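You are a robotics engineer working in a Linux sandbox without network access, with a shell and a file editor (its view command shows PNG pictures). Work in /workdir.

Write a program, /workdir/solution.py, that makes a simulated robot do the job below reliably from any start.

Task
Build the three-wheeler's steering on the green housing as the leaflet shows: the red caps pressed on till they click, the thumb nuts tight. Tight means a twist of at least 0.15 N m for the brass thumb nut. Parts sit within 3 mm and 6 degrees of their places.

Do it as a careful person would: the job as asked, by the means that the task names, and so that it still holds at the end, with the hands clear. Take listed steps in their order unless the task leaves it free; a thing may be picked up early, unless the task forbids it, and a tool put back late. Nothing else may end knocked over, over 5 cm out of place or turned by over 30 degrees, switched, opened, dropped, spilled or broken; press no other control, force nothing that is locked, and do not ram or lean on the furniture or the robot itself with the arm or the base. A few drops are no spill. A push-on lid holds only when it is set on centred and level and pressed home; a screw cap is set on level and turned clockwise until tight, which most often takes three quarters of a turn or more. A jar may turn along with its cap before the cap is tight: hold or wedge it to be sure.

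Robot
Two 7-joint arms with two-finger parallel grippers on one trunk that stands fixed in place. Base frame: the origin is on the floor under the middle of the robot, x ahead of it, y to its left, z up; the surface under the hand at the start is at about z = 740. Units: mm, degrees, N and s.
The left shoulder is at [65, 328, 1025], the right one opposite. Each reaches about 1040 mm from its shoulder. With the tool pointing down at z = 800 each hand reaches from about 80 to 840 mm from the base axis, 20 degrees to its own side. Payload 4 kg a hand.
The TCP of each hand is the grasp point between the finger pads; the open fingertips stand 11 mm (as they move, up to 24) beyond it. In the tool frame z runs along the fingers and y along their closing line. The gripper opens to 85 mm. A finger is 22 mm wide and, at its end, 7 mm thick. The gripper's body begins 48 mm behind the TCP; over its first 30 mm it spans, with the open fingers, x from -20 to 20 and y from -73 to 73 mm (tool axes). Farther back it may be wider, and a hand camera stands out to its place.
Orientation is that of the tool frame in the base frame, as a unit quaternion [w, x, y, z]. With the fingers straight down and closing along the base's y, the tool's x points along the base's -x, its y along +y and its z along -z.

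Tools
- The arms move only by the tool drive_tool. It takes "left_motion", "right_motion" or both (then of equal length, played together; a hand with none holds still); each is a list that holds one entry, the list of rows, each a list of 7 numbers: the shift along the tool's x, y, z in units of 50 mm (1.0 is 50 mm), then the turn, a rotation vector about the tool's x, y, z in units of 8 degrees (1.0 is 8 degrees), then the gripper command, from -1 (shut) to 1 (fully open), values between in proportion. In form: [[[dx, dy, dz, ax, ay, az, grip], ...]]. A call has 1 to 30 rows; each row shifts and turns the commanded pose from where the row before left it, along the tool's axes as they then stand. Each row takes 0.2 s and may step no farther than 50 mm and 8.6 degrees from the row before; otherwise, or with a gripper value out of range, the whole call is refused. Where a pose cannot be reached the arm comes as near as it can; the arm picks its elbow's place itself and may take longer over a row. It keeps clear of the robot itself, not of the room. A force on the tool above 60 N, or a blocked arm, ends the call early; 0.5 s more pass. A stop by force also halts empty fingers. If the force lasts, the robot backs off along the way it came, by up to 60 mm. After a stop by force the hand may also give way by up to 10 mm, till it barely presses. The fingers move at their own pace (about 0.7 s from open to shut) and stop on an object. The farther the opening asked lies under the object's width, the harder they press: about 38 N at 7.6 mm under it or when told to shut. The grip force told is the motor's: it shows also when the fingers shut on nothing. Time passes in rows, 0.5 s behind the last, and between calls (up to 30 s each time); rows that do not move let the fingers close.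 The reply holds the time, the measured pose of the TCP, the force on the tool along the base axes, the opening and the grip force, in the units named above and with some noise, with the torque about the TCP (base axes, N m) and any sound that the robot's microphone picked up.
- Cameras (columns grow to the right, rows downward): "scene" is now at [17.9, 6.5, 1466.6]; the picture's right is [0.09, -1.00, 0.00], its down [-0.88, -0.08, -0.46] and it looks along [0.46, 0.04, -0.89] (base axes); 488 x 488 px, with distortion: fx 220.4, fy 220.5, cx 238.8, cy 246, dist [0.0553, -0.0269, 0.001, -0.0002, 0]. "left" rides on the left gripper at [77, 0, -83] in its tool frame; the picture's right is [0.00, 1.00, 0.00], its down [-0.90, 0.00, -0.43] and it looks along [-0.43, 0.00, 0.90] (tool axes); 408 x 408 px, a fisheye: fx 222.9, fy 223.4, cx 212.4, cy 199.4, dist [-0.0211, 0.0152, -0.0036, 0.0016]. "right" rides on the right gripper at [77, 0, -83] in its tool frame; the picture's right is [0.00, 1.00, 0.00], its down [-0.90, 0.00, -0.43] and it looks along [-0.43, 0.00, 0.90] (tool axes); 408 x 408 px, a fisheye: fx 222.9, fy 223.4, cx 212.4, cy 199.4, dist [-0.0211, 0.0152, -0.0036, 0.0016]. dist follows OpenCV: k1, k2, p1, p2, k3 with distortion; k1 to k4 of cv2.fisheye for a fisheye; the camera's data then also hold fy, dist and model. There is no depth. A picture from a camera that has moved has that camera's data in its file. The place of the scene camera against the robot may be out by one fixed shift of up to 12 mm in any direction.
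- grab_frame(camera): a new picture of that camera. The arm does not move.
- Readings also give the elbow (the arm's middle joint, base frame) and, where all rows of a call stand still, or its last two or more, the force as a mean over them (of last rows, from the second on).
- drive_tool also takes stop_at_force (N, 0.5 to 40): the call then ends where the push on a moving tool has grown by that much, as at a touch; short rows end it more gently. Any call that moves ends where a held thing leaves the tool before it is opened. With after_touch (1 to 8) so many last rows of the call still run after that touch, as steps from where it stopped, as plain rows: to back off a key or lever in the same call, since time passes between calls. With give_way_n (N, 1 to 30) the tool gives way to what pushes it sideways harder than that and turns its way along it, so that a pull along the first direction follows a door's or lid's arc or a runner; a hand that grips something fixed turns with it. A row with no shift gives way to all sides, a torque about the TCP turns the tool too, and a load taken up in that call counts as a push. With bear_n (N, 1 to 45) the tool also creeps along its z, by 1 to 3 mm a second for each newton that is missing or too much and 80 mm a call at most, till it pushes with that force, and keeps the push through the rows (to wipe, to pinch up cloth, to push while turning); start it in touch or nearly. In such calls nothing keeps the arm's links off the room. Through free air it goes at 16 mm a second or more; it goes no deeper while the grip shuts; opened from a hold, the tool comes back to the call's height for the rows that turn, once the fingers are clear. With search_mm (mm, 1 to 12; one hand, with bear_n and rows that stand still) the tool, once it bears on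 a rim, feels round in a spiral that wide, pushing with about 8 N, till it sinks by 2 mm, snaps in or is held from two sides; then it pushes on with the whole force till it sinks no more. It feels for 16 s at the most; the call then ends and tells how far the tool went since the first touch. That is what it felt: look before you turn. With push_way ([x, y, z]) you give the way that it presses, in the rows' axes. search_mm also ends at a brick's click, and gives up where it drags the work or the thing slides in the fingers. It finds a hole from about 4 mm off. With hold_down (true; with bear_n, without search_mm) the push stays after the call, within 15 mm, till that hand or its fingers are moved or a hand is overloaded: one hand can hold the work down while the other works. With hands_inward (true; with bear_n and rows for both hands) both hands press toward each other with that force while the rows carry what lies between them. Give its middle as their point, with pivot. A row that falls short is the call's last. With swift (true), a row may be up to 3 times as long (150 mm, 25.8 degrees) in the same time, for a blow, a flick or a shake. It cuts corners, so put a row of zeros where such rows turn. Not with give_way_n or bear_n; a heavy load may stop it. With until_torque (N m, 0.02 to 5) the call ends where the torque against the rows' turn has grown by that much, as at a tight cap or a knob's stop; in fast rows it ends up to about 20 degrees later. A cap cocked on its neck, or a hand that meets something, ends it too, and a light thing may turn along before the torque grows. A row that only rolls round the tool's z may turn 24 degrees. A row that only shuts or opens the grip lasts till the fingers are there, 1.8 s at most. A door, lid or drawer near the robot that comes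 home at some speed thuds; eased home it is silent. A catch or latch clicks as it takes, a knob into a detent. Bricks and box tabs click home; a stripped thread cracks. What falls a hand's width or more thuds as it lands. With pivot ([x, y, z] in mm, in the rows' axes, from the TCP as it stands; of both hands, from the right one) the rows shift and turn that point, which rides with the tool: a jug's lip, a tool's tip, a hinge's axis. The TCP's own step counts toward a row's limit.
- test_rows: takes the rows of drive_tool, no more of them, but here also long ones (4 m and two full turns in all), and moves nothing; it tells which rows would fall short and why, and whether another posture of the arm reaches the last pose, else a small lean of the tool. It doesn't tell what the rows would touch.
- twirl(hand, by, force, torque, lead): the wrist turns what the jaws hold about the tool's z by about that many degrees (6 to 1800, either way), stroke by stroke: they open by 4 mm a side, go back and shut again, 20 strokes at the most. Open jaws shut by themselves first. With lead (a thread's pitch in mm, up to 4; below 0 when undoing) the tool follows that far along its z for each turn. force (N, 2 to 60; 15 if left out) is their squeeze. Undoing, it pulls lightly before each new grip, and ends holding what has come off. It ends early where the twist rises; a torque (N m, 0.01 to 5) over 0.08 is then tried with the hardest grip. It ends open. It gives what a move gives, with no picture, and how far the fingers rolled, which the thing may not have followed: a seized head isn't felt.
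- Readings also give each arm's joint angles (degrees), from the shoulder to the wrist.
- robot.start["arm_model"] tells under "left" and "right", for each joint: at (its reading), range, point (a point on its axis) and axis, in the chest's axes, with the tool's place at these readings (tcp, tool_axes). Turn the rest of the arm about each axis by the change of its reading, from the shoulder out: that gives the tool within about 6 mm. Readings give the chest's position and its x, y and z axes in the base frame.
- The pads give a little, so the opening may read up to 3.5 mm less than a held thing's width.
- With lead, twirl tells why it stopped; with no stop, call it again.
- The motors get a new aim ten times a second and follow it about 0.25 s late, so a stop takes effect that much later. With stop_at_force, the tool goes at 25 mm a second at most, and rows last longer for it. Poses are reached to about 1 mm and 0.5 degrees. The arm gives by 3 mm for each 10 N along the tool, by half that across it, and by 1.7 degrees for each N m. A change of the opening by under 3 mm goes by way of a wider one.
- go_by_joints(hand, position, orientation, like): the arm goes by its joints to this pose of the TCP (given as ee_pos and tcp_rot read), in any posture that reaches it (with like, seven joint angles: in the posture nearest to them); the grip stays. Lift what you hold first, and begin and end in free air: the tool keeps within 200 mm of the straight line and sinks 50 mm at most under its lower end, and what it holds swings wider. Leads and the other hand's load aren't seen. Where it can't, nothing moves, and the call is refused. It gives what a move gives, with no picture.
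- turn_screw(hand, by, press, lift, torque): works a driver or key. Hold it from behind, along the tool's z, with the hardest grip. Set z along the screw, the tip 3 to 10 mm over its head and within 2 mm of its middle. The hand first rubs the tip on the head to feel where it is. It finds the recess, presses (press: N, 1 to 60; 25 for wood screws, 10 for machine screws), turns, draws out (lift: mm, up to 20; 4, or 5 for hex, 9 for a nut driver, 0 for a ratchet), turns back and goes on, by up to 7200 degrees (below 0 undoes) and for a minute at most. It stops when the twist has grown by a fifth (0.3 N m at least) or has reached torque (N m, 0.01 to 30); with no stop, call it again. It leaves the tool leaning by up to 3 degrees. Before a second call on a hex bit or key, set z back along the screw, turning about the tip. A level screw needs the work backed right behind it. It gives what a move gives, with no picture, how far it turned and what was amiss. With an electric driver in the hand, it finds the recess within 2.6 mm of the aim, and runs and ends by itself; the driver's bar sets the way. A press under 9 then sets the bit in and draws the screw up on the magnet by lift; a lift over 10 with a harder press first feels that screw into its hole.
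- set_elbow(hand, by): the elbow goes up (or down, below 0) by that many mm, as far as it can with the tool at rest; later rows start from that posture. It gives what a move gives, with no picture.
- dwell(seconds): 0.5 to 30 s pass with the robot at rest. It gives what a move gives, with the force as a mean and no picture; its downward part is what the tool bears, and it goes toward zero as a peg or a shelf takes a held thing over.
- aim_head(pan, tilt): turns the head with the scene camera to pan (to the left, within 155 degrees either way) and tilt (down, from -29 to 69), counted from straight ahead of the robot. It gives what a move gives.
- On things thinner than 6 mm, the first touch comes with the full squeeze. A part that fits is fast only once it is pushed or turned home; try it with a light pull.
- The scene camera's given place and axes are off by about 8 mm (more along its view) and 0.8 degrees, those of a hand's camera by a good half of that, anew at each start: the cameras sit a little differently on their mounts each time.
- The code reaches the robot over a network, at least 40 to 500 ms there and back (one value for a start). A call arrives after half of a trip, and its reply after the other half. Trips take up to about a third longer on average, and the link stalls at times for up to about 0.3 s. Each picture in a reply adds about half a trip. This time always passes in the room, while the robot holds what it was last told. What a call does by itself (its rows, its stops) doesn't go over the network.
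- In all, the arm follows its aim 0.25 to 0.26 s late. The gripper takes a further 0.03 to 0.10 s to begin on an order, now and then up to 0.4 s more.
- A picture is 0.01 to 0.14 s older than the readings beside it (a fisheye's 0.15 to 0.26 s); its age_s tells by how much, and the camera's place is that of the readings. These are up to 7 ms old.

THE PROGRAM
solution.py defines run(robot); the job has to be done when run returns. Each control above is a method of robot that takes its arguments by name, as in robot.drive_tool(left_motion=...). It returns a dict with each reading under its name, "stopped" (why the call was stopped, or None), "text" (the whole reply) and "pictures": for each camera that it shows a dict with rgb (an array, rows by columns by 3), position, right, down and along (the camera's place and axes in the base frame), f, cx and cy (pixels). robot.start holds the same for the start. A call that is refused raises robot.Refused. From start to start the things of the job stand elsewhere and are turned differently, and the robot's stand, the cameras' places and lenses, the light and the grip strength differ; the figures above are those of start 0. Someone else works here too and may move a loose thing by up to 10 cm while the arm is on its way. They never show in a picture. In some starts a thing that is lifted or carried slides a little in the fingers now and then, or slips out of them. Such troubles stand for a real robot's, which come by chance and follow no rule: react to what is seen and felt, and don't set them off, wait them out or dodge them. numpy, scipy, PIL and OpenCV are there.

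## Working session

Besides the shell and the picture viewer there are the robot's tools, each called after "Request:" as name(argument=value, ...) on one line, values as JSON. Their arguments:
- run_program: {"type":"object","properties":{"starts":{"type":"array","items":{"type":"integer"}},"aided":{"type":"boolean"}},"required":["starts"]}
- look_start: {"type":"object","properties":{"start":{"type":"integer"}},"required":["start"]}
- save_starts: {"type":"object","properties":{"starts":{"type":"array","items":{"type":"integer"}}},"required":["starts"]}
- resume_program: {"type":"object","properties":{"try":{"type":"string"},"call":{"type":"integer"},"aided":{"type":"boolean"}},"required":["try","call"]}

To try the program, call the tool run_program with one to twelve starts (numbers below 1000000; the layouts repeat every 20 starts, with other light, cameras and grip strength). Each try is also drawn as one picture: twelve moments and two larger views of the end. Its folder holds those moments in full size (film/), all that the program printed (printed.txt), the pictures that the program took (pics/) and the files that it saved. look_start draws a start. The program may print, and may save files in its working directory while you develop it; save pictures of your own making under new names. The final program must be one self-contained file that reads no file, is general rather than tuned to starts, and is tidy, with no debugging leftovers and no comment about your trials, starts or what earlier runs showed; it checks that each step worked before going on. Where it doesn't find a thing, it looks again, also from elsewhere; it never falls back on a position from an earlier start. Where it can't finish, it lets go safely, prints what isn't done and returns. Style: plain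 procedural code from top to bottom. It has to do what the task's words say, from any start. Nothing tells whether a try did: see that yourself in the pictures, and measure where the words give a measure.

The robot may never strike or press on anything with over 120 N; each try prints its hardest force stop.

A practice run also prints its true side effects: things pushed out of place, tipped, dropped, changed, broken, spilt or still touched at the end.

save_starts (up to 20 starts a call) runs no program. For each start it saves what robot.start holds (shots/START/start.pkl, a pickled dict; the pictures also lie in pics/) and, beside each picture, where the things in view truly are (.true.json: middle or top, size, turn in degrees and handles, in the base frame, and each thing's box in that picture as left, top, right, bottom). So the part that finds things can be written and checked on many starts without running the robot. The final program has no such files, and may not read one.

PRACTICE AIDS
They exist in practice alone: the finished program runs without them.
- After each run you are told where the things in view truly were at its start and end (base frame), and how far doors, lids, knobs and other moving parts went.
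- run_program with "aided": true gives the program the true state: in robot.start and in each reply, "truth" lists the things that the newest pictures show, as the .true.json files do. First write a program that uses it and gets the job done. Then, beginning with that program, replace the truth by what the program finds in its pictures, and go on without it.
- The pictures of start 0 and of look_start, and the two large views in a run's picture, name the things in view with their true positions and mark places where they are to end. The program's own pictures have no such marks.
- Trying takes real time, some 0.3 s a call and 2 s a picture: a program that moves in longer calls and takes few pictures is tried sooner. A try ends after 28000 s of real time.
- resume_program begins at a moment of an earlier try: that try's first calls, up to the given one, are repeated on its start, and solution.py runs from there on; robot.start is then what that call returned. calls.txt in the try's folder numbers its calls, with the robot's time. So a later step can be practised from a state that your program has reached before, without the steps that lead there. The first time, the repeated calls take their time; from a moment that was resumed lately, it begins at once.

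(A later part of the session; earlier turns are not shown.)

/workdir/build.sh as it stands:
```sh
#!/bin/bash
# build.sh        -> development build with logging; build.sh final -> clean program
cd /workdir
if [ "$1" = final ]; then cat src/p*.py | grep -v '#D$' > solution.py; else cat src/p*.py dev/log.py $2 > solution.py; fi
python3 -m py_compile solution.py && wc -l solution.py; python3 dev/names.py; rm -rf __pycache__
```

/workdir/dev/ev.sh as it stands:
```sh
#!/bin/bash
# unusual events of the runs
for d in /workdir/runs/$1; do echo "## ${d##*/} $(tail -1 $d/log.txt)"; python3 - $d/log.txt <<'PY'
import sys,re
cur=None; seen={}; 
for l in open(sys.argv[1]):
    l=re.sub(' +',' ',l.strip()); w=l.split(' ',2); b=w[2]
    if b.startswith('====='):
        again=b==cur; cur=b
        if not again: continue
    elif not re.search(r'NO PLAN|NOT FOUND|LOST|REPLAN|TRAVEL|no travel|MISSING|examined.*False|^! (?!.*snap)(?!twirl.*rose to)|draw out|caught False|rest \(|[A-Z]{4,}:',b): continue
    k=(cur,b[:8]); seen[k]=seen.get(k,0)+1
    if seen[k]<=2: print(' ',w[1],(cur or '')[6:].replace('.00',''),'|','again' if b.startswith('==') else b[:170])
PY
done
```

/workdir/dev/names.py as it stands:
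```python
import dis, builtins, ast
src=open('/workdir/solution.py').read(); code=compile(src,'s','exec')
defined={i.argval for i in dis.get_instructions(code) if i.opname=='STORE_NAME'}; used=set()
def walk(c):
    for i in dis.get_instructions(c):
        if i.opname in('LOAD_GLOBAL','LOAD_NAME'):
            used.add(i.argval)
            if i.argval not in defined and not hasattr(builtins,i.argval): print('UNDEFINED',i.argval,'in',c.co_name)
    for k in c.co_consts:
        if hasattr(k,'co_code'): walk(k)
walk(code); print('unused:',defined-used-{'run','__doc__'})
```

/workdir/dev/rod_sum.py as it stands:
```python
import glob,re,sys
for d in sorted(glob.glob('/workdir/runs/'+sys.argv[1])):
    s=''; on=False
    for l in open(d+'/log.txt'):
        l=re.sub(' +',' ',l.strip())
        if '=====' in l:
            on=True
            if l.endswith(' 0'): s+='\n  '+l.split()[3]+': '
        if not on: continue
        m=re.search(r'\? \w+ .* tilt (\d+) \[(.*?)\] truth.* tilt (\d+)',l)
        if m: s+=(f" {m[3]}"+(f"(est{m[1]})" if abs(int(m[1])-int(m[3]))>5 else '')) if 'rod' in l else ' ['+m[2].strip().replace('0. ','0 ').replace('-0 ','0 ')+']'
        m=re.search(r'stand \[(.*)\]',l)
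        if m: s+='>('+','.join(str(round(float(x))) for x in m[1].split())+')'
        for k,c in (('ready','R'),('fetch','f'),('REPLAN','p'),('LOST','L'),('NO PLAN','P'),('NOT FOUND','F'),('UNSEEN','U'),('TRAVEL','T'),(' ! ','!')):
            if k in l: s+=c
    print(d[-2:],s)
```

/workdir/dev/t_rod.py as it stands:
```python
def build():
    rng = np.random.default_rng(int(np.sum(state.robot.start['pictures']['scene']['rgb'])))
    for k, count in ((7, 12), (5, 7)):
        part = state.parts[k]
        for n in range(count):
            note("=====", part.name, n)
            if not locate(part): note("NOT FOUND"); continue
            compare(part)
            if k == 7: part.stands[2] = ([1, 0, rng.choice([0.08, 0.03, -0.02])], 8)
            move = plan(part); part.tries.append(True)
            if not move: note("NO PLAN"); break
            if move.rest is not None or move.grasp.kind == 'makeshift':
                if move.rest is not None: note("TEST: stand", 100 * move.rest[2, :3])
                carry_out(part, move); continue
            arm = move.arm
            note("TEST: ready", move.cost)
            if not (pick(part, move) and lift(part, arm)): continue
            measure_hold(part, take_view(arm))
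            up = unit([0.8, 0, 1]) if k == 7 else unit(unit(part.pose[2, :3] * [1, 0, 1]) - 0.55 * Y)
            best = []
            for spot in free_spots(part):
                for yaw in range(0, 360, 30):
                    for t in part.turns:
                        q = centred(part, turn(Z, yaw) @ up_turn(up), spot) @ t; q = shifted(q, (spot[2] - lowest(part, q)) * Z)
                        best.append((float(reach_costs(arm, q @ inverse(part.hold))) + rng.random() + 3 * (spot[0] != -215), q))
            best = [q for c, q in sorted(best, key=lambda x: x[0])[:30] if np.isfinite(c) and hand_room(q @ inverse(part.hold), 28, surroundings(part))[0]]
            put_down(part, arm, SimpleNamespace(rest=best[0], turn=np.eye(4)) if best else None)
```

```bash
cd /workdir && sed -i 's/for k, count in ((7, 12), (5, 7)):/for k, count in ((7, 12),):/; /part.stands\[2\] = /d' dev/t_rod.py && ./build.sh dev dev/t_rod.py; cat dev/t_slip2.py
```

```text
2177 solution.py
unused: {'os', 'copy'}

_travel, _follow = travel, follow
DEV.rng = None; DEV.dropped = []; DEV.cut = None
QUOTA = dict(cap=2, nut=2, rod=2, plate=1)
def travel(arm, goal, held=None):
    if DEV.rng is None: DEV.rng = np.random.default_rng(int(np.sum(state.robot.start['pictures']['scene']['rgb'])))
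    DEV.cut = None
    if held and np.hypot(*(goal @ held.hold)[:2, 3]) < 100:
        n = sum(held is p for p in DEV.dropped)
        if n < QUOTA.get(held.name, DEV.rng.random() < 0.2):
            DEV.dropped.append(held); DEV.cut = held, arm
    return _travel(arm, goal, held)
def follow(arm, way, step, **o):
    if not DEV.cut or DEV.cut[1] is not arm: return _follow(arm, way, step, **o)
    held, DEV.cut = DEV.cut[0], None
    k = int(DEV.rng.integers(max(len(way) // 4, 1), len(way))); u = DEV.rng.random(); a, b = way[k - 1], way[k]
    end = pose_of(a[:3, 3] + u * (b - a)[:3, 3], turn(u * turn_vector(b[:3, :3] @ a[:3, :3].T)) @ a[:3, :3])
    _follow(arm, way[:k] + [end], step, **o)
    if holding(arm):
        note("TEST: drop", held.name, (end @ held.hold)[:3, 3])
        set_fingers(arm, opening_of(arm) + (20 if held.name == 'knuckle' else 6)); set_fingers(arm, 0)
    return False
```

Request:
run_program(starts=[62,71,65,67], aided=true)

```text
start 62: the program ran to its end; ended at 838 s after 446 calls; force stops 0; side effects: none; picture: runs/026_start62/film.png
truly, at the start (base frame, mm): white nylon bush middle [566.0, 231.0, 762.0], turned -90.0 degrees; pink wheel knuckle middle [796.0, 519.0, 769.0], turned -2.0 degrees; yellow return block middle [524.0, 124.0, 760.0], turned -66.0 degrees; white nylon bush middle [566.0, -159.0, 762.0], turned -90.0 degrees; pink wheel knuckle middle [693.0, -305.0, 782.0], turned -7.0 degrees; yellow return block middle [628.0, -281.0, 760.0], turned -90.0 degrees; silver track rod middle [621.0, 457.0, 750.0], turned -18.0 degrees; blue clamp plate middle [776.0, -69.0, 766.0], turned -90.0 degrees; orange reflector middle [470.0, -15.0, 754.0], turned -177.0 degrees; red push-on cap middle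 [566.0, 291.0, 766.0], turned 90.0 degrees; brass thumb nut middle [566.0, 351.0, 766.0], turned 90.0 degrees; red push-on cap middle [566.0, -219.0, 766.0], turned 90.0 degrees; brass thumb nut middle [566.0, -279.0, 766.0], turned 90.0 degrees; green steering housing middle [637.0, 36.0, 811.0], turned -90.0 degrees
truly, at the end (base frame, mm): white nylon bush middle [566.0, 231.0, 762.0], turned -90.0 degrees; pink wheel knuckle middle [796.0, 519.0, 769.0], turned -2.0 degrees; yellow return block middle [524.0, 124.0, 760.0], turned -66.0 degrees; white nylon bush middle [566.0, -159.0, 762.0], turned -90.0 degrees; pink wheel knuckle middle [693.0, -305.0, 782.0], turned -7.0 degrees; yellow return block middle [628.0, -281.0, 760.0], turned -90.0 degrees; silver track rod middle [420.0, 413.0, 750.0], turned -2.0 degrees; blue clamp plate middle [776.0, -69.0, 766.0], turned -90.0 degrees; orange reflector middle [470.0, -15.0, 754.0], turned -177.0 degrees; red push-on cap middle [566.0, 291.0, 766.0], turned 90.0 degrees; brass thumb nut middle [566.0, 351.0, 766.0], turned 90.0 degrees; red push-on cap middle [566.0, -219.0, 766.0], turned 90.0 degrees; brass thumb nut middle [566.0, -279.0, 766.0], turned 90.0 degrees
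Not fitted: reflector, block, block, bush, bush, knuckle, knuckle, rod, cap, cap, plate, nut, nut

start 71: the program ran to its end; ended at 966 s after 449 calls; force stops 0; side effects: none; picture: runs/026_start71/film.png
truly, at the start (base frame, mm): white nylon bush middle [516.0, 231.0, 762.0], turned -90.0 degrees; pink wheel knuckle middle [763.0, 343.0, 781.0], turned -78.0 degrees; yellow return block middle [661.0, 308.0, 760.0], turned 162.0 degrees; white nylon bush middle [516.0, -159.0, 762.0], turned -90.0 degrees; pink wheel knuckle middle [376.0, -50.0, 770.0], turned 7.0 degrees; yellow return block middle [580.0, -343.0, 760.0], turned -177.0 degrees; silver track rod middle [650.0, 201.0, 769.0], turned -39.0 degrees; blue clamp plate middle [726.0, -69.0, 766.0], turned -90.0 degrees; orange reflector middle [517.0, -370.0, 743.0], turned 125.0 degrees; red push-on cap middle [516.0, 291.0, 766.0], turned 90.0 degrees; brass thumb nut middle [516.0, 351.0, 766.0], turned 90.0 degrees; red push-on cap middle [516.0, -219.0, 766.0], turned 90.0 degrees; brass thumb nut middle [516.0, -279.0, 766.0], turned 90.0 degrees; green steering housing middle [588.0, 36.0, 811.0], turned -90.0 degrees; steering board middle [616.0, 36.0, 776.0], turned -90.0 degrees
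truly, at the end (base frame, mm): white nylon bush middle [516.0, 231.0, 762.0], turned -90.0 degrees; pink wheel knuckle middle [763.0, 343.0, 781.0], turned -78.0 degrees; yellow return block middle [661.0, 308.0, 760.0], turned 162.0 degrees; white nylon bush middle [516.0, -159.0, 762.0], turned -90.0 degrees; pink wheel knuckle middle [376.0, -50.0, 770.0], turned 7.0 degrees; yellow return block middle [580.0, -343.0, 760.0], turned -177.0 degrees; silver track rod middle [600.0, 505.0, 749.0], turned 30.0 degrees; blue clamp plate middle [726.0, -69.0, 766.0], turned -90.0 degrees; orange reflector middle [517.0, -370.0, 743.0], turned 125.0 degrees; red push-on cap middle [516.0, 291.0, 766.0], turned 90.0 degrees; brass thumb nut middle [516.0, 351.0, 766.0], turned 90.0 degrees; red push-on cap middle [516.0, -219.0, 766.0], turned 90.0 degrees; brass thumb nut middle [516.0, -279.0, 766.0], turned 90.0 degrees; green steering housing middle [588.0, 36.0, 811.0], turned -90.0 degrees; red towel middle [425.0, -709.0, 759.0], its own corners [[329.0, -760.0, 758.0], [354.0, -628.0, 743.0], [364.0, -631.0, 758.0], [449.0, -781.0, 781.0]], 29% lying open
Not fitted: reflector, block, block, bush, bush, knuckle, knuckle, rod, cap, cap, plate, nut, nut

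start 65: the program ran to its end; ended at 849 s after 398 calls; force stops 0; side effects: none; picture: runs/026_start65/film.png
truly, at the start (base frame, mm): white nylon bush middle [516.0, 231.0, 762.0], turned -90.0 degrees; pink wheel knuckle middle [701.0, 502.0, 770.0], turned 65.0 degrees; yellow return block middle [478.0, 195.0, 760.0], turned 24.0 degrees; white nylon bush middle [516.0, -159.0, 762.0], turned -90.0 degrees; pink wheel knuckle middle [881.0, -200.0, 777.0], turned 90.0 degrees; yellow return block middle [664.0, 147.0, 760.0], turned -102.0 degrees; silver track rod middle [655.0, 252.0, 769.0], turned 2.0 degrees; blue clamp plate middle [726.0, -69.0, 766.0], turned -90.0 degrees; orange reflector middle [658.0, -14.0, 766.0], turned -85.0 degrees; red push-on cap middle [516.0, 291.0, 766.0], turned 90.0 degrees; brass thumb nut middle [516.0, 351.0, 766.0], turned 90.0 degrees; red push-on cap middle [516.0, -219.0, 766.0], turned 90.0 degrees; brass thumb nut middle [516.0, -279.0, 766.0], turned 90.0 degrees; green steering housing middle [588.0, 36.0, 811.0], turned -90.0 degrees; steering board middle [616.0, 36.0, 776.0], turned -90.0 degrees
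truly, at the end (base frame, mm): white nylon bush middle [516.0, 231.0, 762.0], turned -90.0 degrees; pink wheel knuckle middle [701.0, 502.0, 770.0], turned 65.0 degrees; yellow return block middle [478.0, 195.0, 760.0], turned 24.0 degrees; white nylon bush middle [516.0, -159.0, 762.0], turned -90.0 degrees; pink wheel knuckle middle [881.0, -200.0, 777.0], turned 90.0 degrees; yellow return block middle [664.0, 147.0, 760.0], turned -102.0 degrees; silver track rod middle [326.0, 37.0, 750.0], turned -120.0 degrees; blue clamp plate middle [726.0, -69.0, 766.0], turned -90.0 degrees; orange reflector middle [658.0, -14.0, 766.0], turned -85.0 degrees; red push-on cap middle [516.0, 291.0, 766.0], turned 90.0 degrees; brass thumb nut middle [516.0, 351.0, 766.0], turned 90.0 degrees; red push-on cap middle [516.0, -219.0, 766.0], turned 90.0 degrees; brass thumb nut middle [516.0, -279.0, 766.0], turned 90.0 degrees; green steering housing middle [588.0, 36.0, 811.0], turned -90.0 degrees; red towel middle [425.0, -709.0, 759.0], its own corners [[329.0, -760.0, 758.0], [354.0, -628.0, 743.0], [364.0, -631.0, 758.0], [449.0, -781.0, 781.0]], 29% lying open
Not fitted: reflector, block, block, bush, bush, knuckle, knuckle, rod, cap, cap, plate, nut, nut

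start 67: the program ran to its end; ended at 1091 s after 445 calls; force stops 0; side effects: none; picture: runs/026_start67/film.png
truly, at the start (base frame, mm): white nylon bush middle [516.0, 231.0, 762.0], turned -90.0 degrees; pink wheel knuckle middle [629.0, 496.0, 770.0], turned 145.0 degrees; yellow return block middle [707.0, 255.0, 760.0], turned 13.0 degrees; white nylon bush middle [516.0, -159.0, 762.0], turned -90.0 degrees; pink wheel knuckle middle [711.0, -316.0, 782.0], turned 73.0 degrees; yellow return block middle [637.0, -137.0, 760.0], turned -45.0 degrees; silver track rod middle [726.0, 141.0, 772.0], turned -90.0 degrees; blue clamp plate middle [726.0, -69.0, 766.0], turned -90.0 degrees; orange reflector middle [428.0, -280.0, 754.0], turned 7.0 degrees; red push-on cap middle [516.0, 291.0, 766.0], turned 90.0 degrees; brass thumb nut middle [516.0, 351.0, 766.0], turned 90.0 degrees; red push-on cap middle [516.0, -219.0, 766.0], turned 90.0 degrees; brass thumb nut middle [516.0, -279.0, 766.0], turned 90.0 degrees; green steering housing middle [587.0, 36.0, 811.0], turned -90.0 degrees; steering board middle [616.0, 36.0, 776.0], turned -90.0 degrees
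truly, at the end (base frame, mm): white nylon bush middle [516.0, 231.0, 762.0], turned -90.0 degrees; pink wheel knuckle middle [629.0, 496.0, 770.0], turned 145.0 degrees; yellow return block middle [707.0, 255.0, 760.0], turned 13.0 degrees; white nylon bush middle [516.0, -159.0, 762.0], turned -90.0 degrees; pink wheel knuckle middle [711.0, -316.0, 782.0], turned 73.0 degrees; yellow return block middle [637.0, -137.0, 760.0], turned -45.0 degrees; silver track rod middle [372.0, 40.0, 758.0], turned -150.0 degrees; blue clamp plate middle [726.0, -69.0, 766.0], turned -90.0 degrees; orange reflector middle [428.0, -280.0, 754.0], turned 7.0 degrees; red push-on cap middle [516.0, 291.0, 766.0], turned 90.0 degrees; brass thumb nut middle [516.0, 351.0, 766.0], turned 90.0 degrees; red push-on cap middle [516.0, -219.0, 766.0], turned 90.0 degrees; brass thumb nut middle [516.0, -279.0, 766.0], turned 90.0 degrees; green steering housing middle [587.0, 36.0, 811.0], turned -90.0 degrees; red towel middle [425.0, -709.0, 759.0], its own corners [[329.0, -760.0, 758.0], [354.0, -628.0, 743.0], [364.0, -631.0, 758.0], [449.0, -780.0, 781.0]], 29% lying open
Not fitted: reflector, block, block, bush, bush, knuckle, knuckle, rod, cap, cap, plate, nut, nut
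```

```bash
cd /workdir; python3 dev/rod_sum.py '026*' | grep -v knuckle; dev/ev.sh '026*' | grep -v "TEST" | head -30
```

```text
62 
  rod:  106>(96,0,-28)!TL 123>(96,0,-28) 106>(0,19,98) 11R 90>(0,19,98) 11R 106>(100,0,3)!TL 0R 106>(96,0,-28) 106>(0,19,98)p 106>(0,19,98)p 90R
65 
  rod:  0R 90(est106)>(96,0,-28)p 90R 106>(0,19,98) 11R 90R 106>(96,0,-28) 106R 106>(96,0,-28) 106>(0,19,98)p 90R 106>(96,0,-28)
67 
  rod:  0R 106>(96,0,-28) 106R 106>(96,0,-28) 106>(0,19,98) 11R 106>(96,0,-28) 106R 106>(96,0,-28) 106R 106>(100,0,3) 90>(0,19,98)
71 
  rod:  0R 106>(96,0,-28) 106>(0,19,98)p 90R 106>(96,0,-28) 106>(96,0,-28) 106>(0,19,98)!T 11R 106>(100,0,3) 90R 106>(96,0,-28) 106>(100,0,3)
## 026_start62   838.3 #446 END cpu 74.23
  #56 rod 0 | MOVE left 28 plain cost 16.62 stand 0 tool [-0. -0. -1.] rest ([ 15. 472.4 -41.9] [ 1. 0. -0.3])
  #70 rod 0 | ! drive_tool [] stopped in row 12 (left hand): the held thing left the tool; the commanded pose is now the [0.2, -0.2, -0.1] [-0.1, -0.3, -0.3]
  #70 rod 0 | TRAVEL FAILED [ 14.7 452.8 0.1] [ 0. -0. -1.] 14.23 89.75 [17.5 53.4 -4.4 70.5 2.8 56.3 13.7] [ 15.9 54.9 0. 66.9 -1.9 58.3 107. ]
  #70 rod 0 | LOST
  #79 rod 1 | MOVE left 8 plain cost 22.09 stand 0 tool [ 0.2 0. -1. ] rest ([-217.1 98.8 -41.9] [ 1. 0. -0.3])
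  #110 rod 2 | MOVE left 28 plain cost 12.22 stand 0 tool [-0.7 -0.4 -0.6] rest ([-215.5 100. -37. ] [0. 0.2 1. ])
  #183 rod 4 | MOVE left 28 plain cost 9.71 stand 0 tool [-0.6 0. -0.8] rest ([ 14.5 470. -37. ] [0. 0.2 1. ])
  #237 rod 6 | MOVE left 28 plain cost 20.47 stand 0 tool [-0.3 0. -1. ] rest ([ 15. 472.5 -43. ] [1. 0. 0.])
  #249 rod 6 | ! drive_tool [] stopped in row 12 (left hand): the held thing left the tool; the commanded pose is now the [-0.3, -0.2, 0.4] [0.2, 0.1, -0.5]
  #249 rod 6 | TRAVEL FAILED [ 15. 455.3 6.1] [ 0. -0. -1.] 113.11 39.29 [13.2 46.1 -6.5 78.9 4.6 62.1 57.1] [ 16.1 54.5 0. 66.7 -1.9 58.8 106.8]
  #249 rod 6 | LOST
  #292 rod 8 | MOVE left 28 plain cost 21.14 stand 0 tool [-0. 0. -1.] rest ([ 15. 472.4 -41.9] [ 1. 0. -0.3])
  #339 rod 9 | MOVE left 28 plain cost 12.09 stand 0 tool [-0. 0.8 -0.6] rest ([-215.5 100. -37. ] [0. 0.2 1. ])
  #354 rod 9 | REPLAN False (18.70 False)
  #392 rod 10 | MOVE left 28 plain cost 12.07 stand 0 tool [ 0. 0.8 -0.6] rest ([-215.5 100. -37. ] [0. 0.2 1. ])
  #409 rod 10 | REPLAN False (19.70 False)
## 026_start65   849.1 #398 END cpu 72.57
  #87 rod 1 | MOVE left 28 plain cost 16.63 stand 0 tool [-0.3 0. -1. ] rest ([-262.1 1.2 -41.9] [ 1. 0. -0.3])
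  #96 rod 1 | REPLAN False (18.34 False)
  #142 rod 3 | MOVE right 28 plain cost 12.10 stand 0 tool [-0.5 0.7 -0.6] rest ([-215.5 -400. -37. ] [0. 0.2 1. ])
  #216 rod 6 | MOVE right 28 plain cost 17.56 stand 0 tool [-0.2 -0.1 -1. ] rest ([-262.1 1.2 -41.9] [ 1. 0. -0.3])
  #290 rod 8 | MOVE right 8 plain cost 22.98 stand 0 tool [-0.4 -0.2 -0.9] rest ([-217.1 -98.8 -41.9] [ 1. 0. -0.3])
  #316 rod 9 | MOVE right 28 plain cost 13.26 stand 0 tool [-0.7 0.4 -0.6] rest ([-215.5 -400. -37. ] [0. 0.2 1. ])
  #327 rod 9 | REPLAN False (17.82 False)
  #379 rod 11 | MOVE right 28 plain cost 20.50 stand 0 tool [-0. 0. -1.] rest ([-262.1 1.2 -41.9] [ 1. 0. -0.3])
## 026_start67  1090.7 #445 END cpu 81.23
  #82 rod 1 | MOVE left 28 plain cost 16.83 stand 0 tool [-0.1 0.2 -1. ] rest ([-262.1 1.2 -41.9] [ 1. 0. -0.3])
  #149 rod 3 | MOVE right 8 plain cost 21.98 stand 0 tool [-0.4 0.2 -0.9] rest ([-217.1 -98.8 -41.9] [ 1. 0. -0.3])
  #180 rod 4 | MOVE right 28 plain cost 12.27 stand 0 tool [-0.7 0.4 -0.6] rest ([-215.5 -400. -37. ] [0. 0.2 1. ])
```

```bash
cd /workdir && ./build.sh && rm -rf src_026 && cp -r src src_026; df -h /workdir | tail -1
```

```text
2150 solution.py
unused: {'copy', 'os'}
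/dev/vda        252G  6.5G   75G   8% /
```

Request:
run_program(starts=[126,127,132,133,134,135,138,139,121,123,136,122])

```text
start 126: the program ran to its end; ended at 1429 s after 599 calls; force stops 0; side effects: none; picture: runs/027_start126/film.png
truly, at the start (base frame, mm): white nylon bush middle [516.0, 281.0, 762.0], turned -90.0 degrees; pink wheel knuckle middle [636.0, 421.0, 782.0], turned 18.0 degrees; yellow return block middle [676.0, 3.0, 760.0], turned 6.0 degrees; white nylon bush middle [516.0, -109.0, 762.0], turned -90.0 degrees; pink wheel knuckle middle [624.0, -179.0, 782.0], turned 81.0 degrees; yellow return block middle [678.0, 153.0, 760.0], turned -27.0 degrees; silver track rod middle [726.0, 191.0, 772.0], turned -90.0 degrees; blue clamp plate middle [726.0, -19.0, 766.0], turned -90.0 degrees; orange reflector middle [605.0, -23.0, 766.0], turned -138.0 degrees; red push-on cap middle [516.0, 341.0, 766.0], turned 90.0 degrees; brass thumb nut middle [516.0, 401.0, 766.0], turned 90.0 degrees; red push-on cap middle [516.0, -169.0, 766.0], turned 90.0 degrees; brass thumb nut middle [516.0, -229.0, 766.0], turned 90.0 degrees; green steering housing middle [587.0, 86.0, 811.0], turned -90.0 degrees; steering board middle [616.0, 86.0, 776.0], turned -90.0 degrees
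truly, at the end (base frame, mm): pink wheel knuckle middle [584.0, 179.0, 807.0], turned -91.0 degrees; yellow return block middle [536.0, 69.0, 800.0], turned 89.0 degrees; pink wheel knuckle middle [581.0, -6.0, 807.0], turned -91.0 degrees; yellow return block middle [536.0, 105.0, 800.0], turned 89.0 degrees; silver track rod middle [536.0, 87.0, 813.0], turned -91.0 degrees; blue clamp plate middle [586.0, 87.0, 825.0], turned -91.0 degrees; orange reflector middle [508.0, 87.0, 806.0], turned -91.0 degrees; red push-on cap middle [537.0, 156.0, 821.0], turned 93.0 degrees; brass thumb nut middle [586.0, 118.0, 835.0], turned 58.0 degrees; red push-on cap middle [535.0, 18.0, 821.0], turned 180.0 degrees; brass thumb nut middle [586.0, 54.0, 835.0], turned 54.0 degrees; green steering housing middle [588.0, 86.0, 811.0], turned -91.0 degrees; red towel middle [425.0, -659.0, 759.0], its own corners [[329.0, -710.0, 758.0], [354.0, -578.0, 743.0], [364.0, -581.0, 758.0], [449.0, -730.0, 781.0]], 29% lying open; steering board middle [616.0, 86.0, 776.0], turned -90.0 degrees
The steering is built.

start 127: the program ran to its end; ended at 1577 s after 620 calls; force stops 0; side effects: none; picture: runs/027_start127/film.png
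truly, at the start (base frame, mm): white nylon bush middle [516.0, 231.0, 762.0], turned -90.0 degrees; pink wheel knuckle middle [629.0, 496.0, 770.0], turned 145.0 degrees; yellow return block middle [707.0, 255.0, 760.0], turned 13.0 degrees; white nylon bush middle [516.0, -159.0, 762.0], turned -90.0 degrees; pink wheel knuckle middle [711.0, -316.0, 782.0], turned 73.0 degrees; yellow return block middle [637.0, -137.0, 760.0], turned -45.0 degrees; silver track rod middle [726.0, 141.0, 772.0], turned -90.0 degrees; blue clamp plate middle [726.0, -69.0, 766.0], turned -90.0 degrees; orange reflector middle [428.0, -280.0, 754.0], turned 7.0 degrees; red push-on cap middle [516.0, 291.0, 766.0], turned 90.0 degrees; brass thumb nut middle [516.0, 351.0, 766.0], turned 90.0 degrees; red push-on cap middle [516.0, -219.0, 766.0], turned 90.0 degrees; brass thumb nut middle [516.0, -279.0, 766.0], turned 90.0 degrees; green steering housing middle [587.0, 36.0, 811.0], turned -90.0 degrees; steering board middle [616.0, 36.0, 776.0], turned -90.0 degrees
truly, at the end (base frame, mm): pink wheel knuckle middle [583.0, 129.0, 807.0], turned -91.0 degrees; yellow return block middle [536.0, 56.0, 800.0], turned -91.0 degrees; pink wheel knuckle middle [581.0, -56.0, 807.0], turned -91.0 degrees; yellow return block middle [535.0, 19.0, 800.0], turned -91.0 degrees; silver track rod middle [536.0, 38.0, 813.0], turned -91.0 degrees; blue clamp plate middle [586.0, 37.0, 825.0], turned -90.0 degrees; orange reflector middle [509.0, 38.0, 806.0], turned -91.0 degrees; red push-on cap middle [537.0, 106.0, 821.0], turned 105.0 degrees; brass thumb nut middle [586.0, 69.0, 835.0], turned 57.0 degrees; red push-on cap middle [535.0, -31.0, 821.0], turned 160.0 degrees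; brass thumb nut middle [586.0, 5.0, 835.0], turned 62.0 degrees; green steering housing middle [587.0, 37.0, 811.0], turned -91.0 degrees; red towel middle [425.0, -709.0, 759.0], its own corners [[329.0, -760.0, 758.0], [354.0, -628.0, 743.0], [364.0, -631.0, 758.0], [449.0, -780.0, 781.0]], 29% lying open
The steering is built.

start 132: the program ran to its end; ended at 472 s after 231 calls; force stops 0; side effects: none; picture: runs/027_start132/film.png
truly, at the start (base frame, mm): white nylon bush middle [516.0, 181.0, 762.0], turned -90.0 degrees; pink wheel knuckle middle [616.0, 159.0, 782.0], turned -57.0 degrees; yellow return block middle [509.0, 357.0, 760.0], turned 4.0 degrees; white nylon bush middle [516.0, -209.0, 762.0], turned -90.0 degrees; pink wheel knuckle middle [881.0, -252.0, 770.0], turned -32.0 degrees; yellow return block middle [678.0, -94.0, 760.0], turned -179.0 degrees; silver track rod middle [689.0, 339.0, 769.0], turned -124.0 degrees; blue clamp plate middle [726.0, -119.0, 766.0], turned -90.0 degrees; orange reflector middle [611.0, -320.0, 766.0], turned 178.0 degrees; red push-on cap middle [516.0, 241.0, 766.0], turned 90.0 degrees; brass thumb nut middle [516.0, 301.0, 766.0], turned 90.0 degrees; red push-on cap middle [516.0, -269.0, 766.0], turned 90.0 degrees; brass thumb nut middle [516.0, -329.0, 766.0], turned 90.0 degrees; green steering housing middle [588.0, -14.0, 811.0], turned -90.0 degrees; steering board middle [616.0, -14.0, 776.0], turned -90.0 degrees
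truly, at the end (base frame, mm): white nylon bush middle [516.0, 181.0, 762.0], turned -90.0 degrees; pink wheel knuckle middle [616.0, 159.0, 782.0], turned -57.0 degrees; yellow return block middle [537.0, 4.0, 800.0], turned -90.0 degrees; white nylon bush middle [516.0, -209.0, 762.0], turned -90.0 degrees; pink wheel knuckle middle [881.0, -252.0, 770.0], turned -32.0 degrees; yellow return block middle [674.0, -4.0, 760.0], turned 134.0 degrees; silver track rod middle [689.0, 339.0, 769.0], turned -124.0 degrees; blue clamp plate middle [372.0, -14.0, 744.0], turned -90.0 degrees; orange reflector middle [509.0, -14.0, 806.0], turned 90.0 degrees; red push-on cap middle [516.0, 241.0, 766.0], turned 90.0 degrees; brass thumb nut middle [516.0, 301.0, 766.0], turned 90.0 degrees; red push-on cap middle [516.0, -269.0, 766.0], turned 90.0 degrees; brass thumb nut middle [516.0, -329.0, 766.0], turned 90.0 degrees
Not fitted: block, bush, bush, knuckle, knuckle, rod, cap, cap, plate, nut, nut

start 133: the program ran to its end; ended at 1475 s after 609 calls; force stops 0; side effects: none; picture: runs/027_start133/film.png
truly, at the start (base frame, mm): white nylon bush middle [566.0, 281.0, 762.0], turned -90.0 degrees; pink wheel knuckle middle [749.0, 412.0, 801.0], turned -26.0 degrees; yellow return block middle [611.0, -22.0, 760.0], turned -83.0 degrees; white nylon bush middle [566.0, -109.0, 762.0], turned -90.0 degrees; pink wheel knuckle middle [669.0, -368.0, 772.0], turned -99.0 degrees; yellow return block middle [502.0, -35.0, 748.0], turned -120.0 degrees; silver track rod middle [604.0, 271.0, 769.0], turned 92.0 degrees; blue clamp plate middle [776.0, -19.0, 766.0], turned -90.0 degrees; orange reflector middle [473.0, -115.0,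 754.0], turned -73.0 degrees; red push-on cap middle [566.0, 341.0, 766.0], turned 90.0 degrees; brass thumb nut middle [566.0, 401.0, 766.0], turned 90.0 degrees; red push-on cap middle [566.0, -169.0, 766.0], turned 90.0 degrees; brass thumb nut middle [566.0, -229.0, 766.0], turned 90.0 degrees; green steering housing middle [637.0, 86.0, 811.0], turned -90.0 degrees; steering board middle [666.0, 86.0, 776.0], turned -90.0 degrees
truly, at the end (base frame, mm): pink wheel knuckle middle [634.0, 179.0, 807.0], turned -92.0 degrees; yellow return block middle [586.0, 105.0, 800.0], turned 89.0 degrees; pink wheel knuckle middle [631.0, -6.0, 807.0], turned -91.0 degrees; yellow return block middle [586.0, 69.0, 800.0], turned -91.0 degrees; silver track rod middle [586.0, 88.0, 813.0], turned -91.0 degrees; blue clamp plate middle [636.0, 87.0, 825.0], turned -90.0 degrees; orange reflector middle [558.0, 87.0, 806.0], turned -91.0 degrees; red push-on cap middle [587.0, 156.0, 821.0], turned 95.0 degrees; brass thumb nut middle [636.0, 118.0, 835.0], turned 77.0 degrees; red push-on cap middle [585.0, 19.0, 821.0], turned 174.0 degrees; brass thumb nut middle [636.0, 54.0, 835.0], turned 66.0 degrees; red towel middle [475.0, -659.0, 759.0], its own corners [[379.0, -710.0, 758.0], [404.0, -578.0, 743.0], [414.0, -581.0, 758.0], [499.0, -730.0, 781.0]], 29% lying open; green steering housing middle [637.0, 86.0, 811.0], turned -91.0 degrees
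The steering is built.

start 134: the program ran to its end; ended at 1562 s after 593 calls; force stops 0; side effects: none; picture: runs/027_start134/film.png
truly, at the start (base frame, mm): white nylon bush middle [516.0, 181.0, 762.0], turned -90.0 degrees; pink wheel knuckle middle [744.0, 341.0, 777.0], turned -180.0 degrees; yellow return block middle [435.0, -84.0, 748.0], turned -8.0 degrees; white nylon bush middle [516.0, -209.0, 762.0], turned -90.0 degrees; pink wheel knuckle middle [649.0, -263.0, 793.0], turned 178.0 degrees; yellow return block middle [694.0, -402.0, 755.0], turned -57.0 degrees; silver track rod middle [726.0, 91.0, 772.0], turned -90.0 degrees; blue clamp plate middle [726.0, -119.0, 766.0], turned -90.0 degrees; orange reflector middle [790.0, -317.0, 754.0], turned -2.0 degrees; red push-on cap middle [516.0, 241.0, 766.0], turned 90.0 degrees; brass thumb nut middle [516.0, 301.0, 766.0], turned 90.0 degrees; red push-on cap middle [516.0, -269.0, 766.0], turned 90.0 degrees; brass thumb nut middle [516.0, -329.0, 766.0], turned 90.0 degrees; green steering housing middle [588.0, -14.0, 811.0], turned -90.0 degrees; steering board middle [616.0, -14.0, 776.0], turned -90.0 degrees
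truly, at the end (base frame, mm): pink wheel knuckle middle [583.0, 79.0, 807.0], turned -91.0 degrees; yellow return block middle [536.0, 5.0, 800.0], turned -90.0 degrees; pink wheel knuckle middle [582.0, -106.0, 807.0], turned -90.0 degrees; yellow return block middle [536.0, -32.0, 800.0], turned 90.0 degrees; silver track rod middle [536.0, -13.0, 813.0], turned -91.0 degrees; blue clamp plate middle [586.0, -14.0, 825.0], turned 90.0 degrees; orange reflector middle [508.0, -13.0, 806.0], turned 89.0 degrees; red push-on cap middle [537.0, 55.0, 821.0], turned 109.0 degrees; brass thumb nut middle [586.0, 18.0, 835.0], turned 70.0 degrees; red push-on cap middle [535.0, -82.0, 821.0], turned 169.0 degrees; brass thumb nut middle [586.0, -46.0, 835.0], turned 73.0 degrees
The steering is built.

start 135: the program ran to its end; ended at 1703 s after 634 calls; force stops 0; side effects: none; picture: runs/027_start135/film.png
truly, at the start (base frame, mm): white nylon bush middle [516.0, 231.0, 762.0], turned -90.0 degrees; pink wheel knuckle middle [746.0, 395.0, 777.0], turned -96.0 degrees; yellow return block middle [589.0, 369.0, 760.0], turned -141.0 degrees; white nylon bush middle [516.0, -159.0, 762.0], turned -90.0 degrees; pink wheel knuckle middle [702.0, -301.0, 782.0], turned 101.0 degrees; yellow return block middle [498.0, -375.0, 748.0], turned 9.0 degrees; silver track rod middle [726.0, 141.0, 772.0], turned -90.0 degrees; blue clamp plate middle [726.0, -69.0, 766.0], turned -90.0 degrees; orange reflector middle [759.0, -191.0, 766.0], turned -177.0 degrees; red push-on cap middle [516.0, 291.0, 766.0], turned 90.0 degrees; brass thumb nut middle [516.0, 351.0, 766.0], turned 90.0 degrees; red push-on cap middle [516.0, -219.0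, 766.0], turned 90.0 degrees; brass thumb nut middle [516.0, -279.0, 766.0], turned 90.0 degrees; green steering housing middle [587.0, 36.0, 811.0], turned -90.0 degrees; steering board middle [616.0, 36.0, 776.0], turned -90.0 degrees
truly, at the end (base frame, mm): pink wheel knuckle middle [583.0, 129.0, 807.0], turned -91.0 degrees; yellow return block middle [536.0, 55.0, 800.0], turned -91.0 degrees; pink wheel knuckle middle [582.0, -56.0, 807.0], turned -90.0 degrees; yellow return block middle [536.0, 19.0, 800.0], turned 89.0 degrees; silver track rod middle [536.0, 37.0, 813.0], turned -91.0 degrees; blue clamp plate middle [586.0, 37.0, 825.0], turned -91.0 degrees; orange reflector middle [508.0, 37.0, 806.0], turned -91.0 degrees; red push-on cap middle [537.0, 106.0, 821.0], turned 108.0 degrees; brass thumb nut middle [586.0, 68.0, 835.0], turned 64.0 degrees; red push-on cap middle [535.0, -32.0, 821.0], turned 172.0 degrees; brass thumb nut middle [586.0, 4.0, 835.0], turned 62.0 degrees; green steering housing middle [587.0, 36.0, 811.0], turned -91.0 degrees; red towel middle [425.0, -709.0, 759.0], its own corners [[329.0, -760.0, 758.0], [354.0, -628.0, 743.0], [364.0, -631.0, 758.0], [449.0, -780.0, 781.0]], 29% lying open
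The steering is built.

start 138: the program ran to its end; ended at 1686 s after 626 calls; force stops 0; side effects: none; picture: runs/027_start138/film.png
truly, at the start (base frame, mm): white nylon bush middle [516.0, 181.0, 762.0], turned -90.0 degrees; pink wheel knuckle middle [785.0, 396.0, 773.0], turned 84.0 degrees; yellow return block middle [488.0, -102.0, 760.0], turned -176.0 degrees; white nylon bush middle [516.0, -209.0, 762.0], turned -90.0 degrees; pink wheel knuckle middle [614.0, -285.0, 782.0], turned 175.0 degrees; yellow return block middle [662.0, -200.0, 760.0], turned 167.0 degrees; silver track rod middle [724.0, 61.0, 772.0], turned 91.0 degrees; blue clamp plate middle [726.0, -119.0, 766.0], turned -90.0 degrees; orange reflector middle [549.0, -131.0, 766.0], turned 127.0 degrees; red push-on cap middle [516.0, 241.0, 766.0], turned 90.0 degrees; brass thumb nut middle [516.0, 301.0, 766.0], turned 90.0 degrees; red push-on cap middle [516.0, -269.0, 766.0], turned 90.0 degrees; brass thumb nut middle [516.0, -329.0, 766.0], turned 90.0 degrees; green steering housing middle [588.0, -14.0, 811.0], turned -90.0 degrees; steering board middle [616.0, -14.0, 776.0], turned -90.0 degrees
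truly, at the end (base frame, mm): pink wheel knuckle middle [581.0, 78.0, 807.0], turned -89.0 degrees; yellow return block middle [535.0, 3.0, 800.0], turned 91.0 degrees; pink wheel knuckle middle [584.0, -107.0, 807.0], turned -89.0 degrees; yellow return block middle [537.0, -33.0, 800.0], turned -89.0 degrees; silver track rod middle [536.0, -15.0, 813.0], turned 91.0 degrees; blue clamp plate middle [586.0, -13.0, 825.0], turned -89.0 degrees; orange reflector middle [508.0, -15.0, 806.0], turned 91.0 degrees; red push-on cap middle [535.0, 54.0, 821.0], turned 111.0 degrees; brass thumb nut middle [586.0, 18.0, 835.0], turned 65.0 degrees; red push-on cap middle [537.0, -84.0, 821.0], turned 172.0 degrees; brass thumb nut middle [586.0, -46.0, 835.0], turned 55.0 degrees
The steering is built.

start 139: the program ran to its end; ended at 1636 s after 672 calls; force stops 0; side effects: none; picture: runs/027_start139/film.png
truly, at the start (base frame, mm): white nylon bush middle [516.0, 231.0, 762.0], turned -90.0 degrees; pink wheel knuckle middle [664.0, 485.0, 770.0], turned -41.0 degrees; yellow return block middle [484.0, 186.0, 760.0], turned -88.0 degrees; white nylon bush middle [516.0, -159.0, 762.0], turned -90.0 degrees; pink wheel knuckle middle [803.0, -341.0, 772.0], turned 109.0 degrees; yellow return block middle [527.0, -366.0, 748.0], turned -124.0 degrees; silver track rod middle [726.0, 141.0, 772.0], turned -90.0 degrees; blue clamp plate middle [726.0, -69.0, 766.0], turned -90.0 degrees; orange reflector middle [417.0, -243.0, 754.0], turned 70.0 degrees; red push-on cap middle [516.0, 291.0, 766.0], turned 90.0 degrees; brass thumb nut middle [516.0, 351.0, 766.0], turned 90.0 degrees; red push-on cap middle [516.0, -219.0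, 766.0], turned 90.0 degrees; brass thumb nut middle [516.0, -279.0, 766.0], turned 90.0 degrees; green steering housing middle [587.0, 36.0, 811.0], turned -90.0 degrees; steering board middle [616.0, 36.0, 776.0], turned -90.0 degrees
truly, at the end (base frame, mm): pink wheel knuckle middle [581.0, 129.0, 807.0], turned -90.0 degrees; yellow return block middle [535.0, 54.0, 800.0], turned -89.0 degrees; pink wheel knuckle middle [583.0, -56.0, 807.0], turned -89.0 degrees; yellow return block middle [536.0, 18.0, 800.0], turned -89.0 degrees; silver track rod middle [536.0, 36.0, 813.0], turned -90.0 degrees; blue clamp plate middle [586.0, 37.0, 825.0], turned -89.0 degrees; orange reflector middle [508.0, 36.0, 806.0], turned 90.0 degrees; red push-on cap middle [535.0, 104.0, 821.0], turned 102.0 degrees; brass thumb nut middle [586.0, 68.0, 835.0], turned 55.0 degrees; red push-on cap middle [537.0, -33.0, 821.0], turned 173.0 degrees; brass thumb nut middle [586.0, 4.0, 835.0], turned 73.0 degrees; green steering housing middle [587.0, 36.0, 811.0], turned -89.0 degrees; red towel middle [425.0, -709.0, 759.0], its own corners [[329.0, -760.0, 758.0], [354.0, -628.0, 743.0], [364.0, -631.0, 758.0], [449.0, -780.0, 781.0]], 29% lying open
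The steering is built.

start 121: the program ran to its end; ended at 1600 s after 652 calls; force stops 0; side effects: none; picture: runs/027_start121/film.png
truly, at the start (base frame, mm): white nylon bush middle [616.0, 231.0, 762.0], turned -90.0 degrees; pink wheel knuckle middle [560.0, 181.0, 777.0], turned -11.0 degrees; yellow return block middle [637.0, -68.0, 760.0], turned -149.0 degrees; white nylon bush middle [616.0, -159.0, 762.0], turned -90.0 degrees; pink wheel knuckle middle [701.0, -277.0, 782.0], turned 12.0 degrees; yellow return block middle [518.0, -259.0, 748.0], turned -56.0 degrees; silver track rod middle [826.0, 141.0, 772.0], turned -90.0 degrees; blue clamp plate middle [826.0, -69.0, 766.0], turned -90.0 degrees; orange reflector middle [700.0, -178.0, 766.0], turned -179.0 degrees; red push-on cap middle [616.0, 291.0, 766.0], turned 90.0 degrees; brass thumb nut middle [616.0, 351.0, 766.0], turned 90.0 degrees; red push-on cap middle [616.0, -219.0, 766.0], turned 90.0 degrees; brass thumb nut middle [616.0, -279.0, 766.0], turned 90.0 degrees; green steering housing middle [687.0, 36.0, 811.0], turned -90.0 degrees; steering board middle [716.0, 36.0, 776.0], turned -90.0 degrees
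truly, at the end (base frame, mm): pink wheel knuckle middle [681.0, 128.0, 807.0], turned -89.0 degrees; yellow return block middle [636.0, 54.0, 800.0], turned 91.0 degrees; pink wheel knuckle middle [684.0, -57.0, 807.0], turned -89.0 degrees; yellow return block middle [636.0, 17.0, 800.0], turned -89.0 degrees; silver track rod middle [636.0, 35.0, 813.0], turned -89.0 degrees; blue clamp plate middle [685.0, 36.0, 825.0], turned -89.0 degrees; orange reflector middle [609.0, 35.0, 806.0], turned 91.0 degrees; red push-on cap middle [635.0, 104.0, 821.0], turned 103.0 degrees; brass thumb nut middle [686.0, 68.0, 835.0], turned 70.0 degrees; red push-on cap middle [637.0, -34.0, 821.0], turned 177.0 degrees; brass thumb nut middle [686.0, 4.0, 835.0], turned -3.0 degrees
The steering is built.

start 123: the program ran to its end; ended at 1587 s after 624 calls; force stops 0; side effects: none; picture: runs/027_start123/film.png
truly, at the start (base frame, mm): white nylon bush middle [516.0, 281.0, 762.0], turned -90.0 degrees; pink wheel knuckle middle [742.0, 431.0, 777.0], turned -180.0 degrees; yellow return block middle [672.0, 143.0, 760.0], turned 32.0 degrees; white nylon bush middle [516.0, -109.0, 762.0], turned -90.0 degrees; pink wheel knuckle middle [658.0, -205.0, 782.0], turned -62.0 degrees; yellow return block middle [658.0, 23.0, 760.0], turned -99.0 degrees; silver track rod middle [726.0, 191.0, 772.0], turned -90.0 degrees; blue clamp plate middle [726.0, -19.0, 766.0], turned -90.0 degrees; orange reflector middle [478.0, 110.0, 766.0], turned -92.0 degrees; red push-on cap middle [516.0, 341.0, 766.0], turned 90.0 degrees; brass thumb nut middle [516.0, 401.0, 766.0], turned 90.0 degrees; red push-on cap middle [516.0, -169.0, 766.0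], turned 90.0 degrees; brass thumb nut middle [516.0, -229.0, 766.0], turned 90.0 degrees; green steering housing middle [587.0, 86.0, 811.0], turned -90.0 degrees; steering board middle [616.0, 86.0, 776.0], turned -90.0 degrees; teal t-shirt middle [726.0, -438.0, 775.0], its own corners (two of the hem, then the upper outer ends) [[731.0, -357.0, 742.0], [749.0, -433.0, 741.0], [628.0, -454.0, 741.0], [799.0, -377.0, 743.0]], the middle of its top edge [674.0, -530.0, 742.0], 17% lying open
truly, at the end (base frame, mm): pink wheel knuckle middle [581.0, 179.0, 807.0], turned -88.0 degrees; yellow return block middle [535.0, 103.0, 800.0], turned 91.0 degrees; pink wheel knuckle middle [584.0, -6.0, 807.0], turned -88.0 degrees; yellow return block middle [536.0, 67.0, 800.0], turned -89.0 degrees; silver track rod middle [536.0, 84.0, 812.0], turned -89.0 degrees; blue clamp plate middle [586.0, 86.0, 825.0], turned -89.0 degrees; orange reflector middle [508.0, 85.0, 806.0], turned 91.0 degrees; red push-on cap middle [535.0, 153.0, 821.0], turned 94.0 degrees; brass thumb nut middle [586.0, 118.0, 835.0], turned 70.0 degrees; red push-on cap middle [537.0, 16.0, 821.0], turned 177.0 degrees; brass thumb nut middle [586.0, 54.0, 835.0], turned 82.0 degrees; green steering housing middle [587.0, 86.0, 811.0], turned -89.0 degrees; red towel middle [425.0, -659.0, 759.0], its own corners [[329.0, -710.0, 758.0], [354.0, -578.0, 743.0], [364.0, -581.0, 758.0], [449.0, -730.0, 781.0]], 29% lying open; steering board middle [616.0, 86.0, 776.0], turned -90.0 degrees
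The steering is built.

start 136: the program ran to its end; ended at 1867 s after 837 calls; force stops 0; side effects: none; picture: runs/027_start136/film.png
truly, at the start (base frame, mm): white nylon bush middle [516.0, 231.0, 762.0], turned -90.0 degrees; pink wheel knuckle middle [626.0, 383.0, 782.0], turned -161.0 degrees; yellow return block middle [442.0, 185.0, 748.0], turned 87.0 degrees; white nylon bush middle [516.0, -159.0, 762.0], turned -90.0 degrees; pink wheel knuckle middle [607.0, -187.0, 782.0], turned -95.0 degrees; yellow return block middle [652.0, -26.0, 760.0], turned -165.0 degrees; silver track rod middle [672.0, 192.0, 770.0], turned -16.0 degrees; blue clamp plate middle [726.0, -69.0, 766.0], turned -90.0 degrees; orange reflector middle [442.0, 10.0, 743.0], turned 44.0 degrees; red push-on cap middle [516.0, 291.0, 766.0], turned 90.0 degrees; brass thumb nut middle [516.0, 351.0, 766.0], turned 90.0 degrees; red push-on cap middle [516.0, -219.0, 766.0], turned 90.0 degrees; brass thumb nut middle [516.0, -279.0, 766.0], turned 90.0 degrees; green steering housing middle [587.0, 36.0, 811.0], turned -90.0 degrees; steering board middle [616.0, 36.0, 776.0], turned -90.0 degrees
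truly, at the end (base frame, mm): pink wheel knuckle middle [581.0, 129.0, 807.0], turned -90.0 degrees; yellow return block middle [536.0, 54.0, 800.0], turned 91.0 degrees; pink wheel knuckle middle [583.0, -56.0, 807.0], turned -89.0 degrees; yellow return block middle [537.0, 18.0, 800.0], turned 91.0 degrees; silver track rod middle [536.0, 35.0, 813.0], turned -89.0 degrees; blue clamp plate middle [586.0, 36.0, 825.0], turned -90.0 degrees; orange reflector middle [508.0, 35.0, 806.0], turned -90.0 degrees; red push-on cap middle [535.0, 104.0, 821.0], turned 104.0 degrees; brass thumb nut middle [586.0, 68.0, 835.0], turned 78.0 degrees; red push-on cap middle [537.0, -33.0, 821.0], turned 157.0 degrees; brass thumb nut middle [586.0, 4.0, 835.0], turned 67.0 degrees; green steering housing middle [587.0, 36.0, 811.0], turned -89.0 degrees; red towel middle [425.0, -709.0, 759.0], its own corners [[329.0, -760.0, 758.0], [354.0, -628.0, 743.0], [364.0, -631.0, 758.0], [449.0, -780.0, 781.0]], 29% lying open
The steering is built.

start 122: the program ran to its end; ended at 1718 s after 676 calls; force stops 0; side effects: none; picture: runs/027_start122/film.png
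truly, at the start (base frame, mm): white nylon bush middle [566.0, 231.0, 762.0], turned -90.0 degrees; pink wheel knuckle middle [796.0, 519.0, 769.0], turned -2.0 degrees; yellow return block middle [524.0, 124.0, 760.0], turned -66.0 degrees; white nylon bush middle [566.0, -159.0, 762.0], turned -90.0 degrees; pink wheel knuckle middle [693.0, -306.0, 782.0], turned -7.0 degrees; yellow return block middle [628.0, -281.0, 760.0], turned -90.0 degrees; silver track rod middle [621.0, 457.0, 750.0], turned -18.0 degrees; blue clamp plate middle [776.0, -69.0, 766.0], turned -90.0 degrees; orange reflector middle [470.0, -15.0, 754.0], turned -178.0 degrees; red push-on cap middle [566.0, 291.0, 766.0], turned 90.0 degrees; brass thumb nut middle [566.0, 351.0, 766.0], turned 90.0 degrees; red push-on cap middle [566.0, -219.0, 766.0], turned 90.0 degrees; brass thumb nut middle [566.0, -279.0, 766.0], turned 90.0 degrees; green steering housing middle [638.0, 36.0, 811.0], turned -90.0 degrees; steering board middle [666.0, 36.0, 776.0], turned -90.0 degrees
truly, at the end (base frame, mm): pink wheel knuckle middle [632.0, 128.0, 807.0], turned -90.0 degrees; yellow return block middle [585.0, 53.0, 800.0], turned -89.0 degrees; pink wheel knuckle middle [634.0, -57.0, 807.0], turned -89.0 degrees; yellow return block middle [587.0, 17.0, 800.0], turned 91.0 degrees; silver track rod middle [586.0, 35.0, 813.0], turned -89.0 degrees; blue clamp plate middle [636.0, 36.0, 825.0], turned -90.0 degrees; orange reflector middle [559.0, 35.0, 806.0], turned -89.0 degrees; red push-on cap middle [585.0, 104.0, 821.0], turned 111.0 degrees; brass thumb nut middle [636.0, 68.0, 835.0], turned 75.0 degrees; red push-on cap middle [587.0, -34.0, 821.0], turned 162.0 degrees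; brass thumb nut middle [636.0, 4.0, 835.0], turned 52.0 degrees
The steering is built.
```

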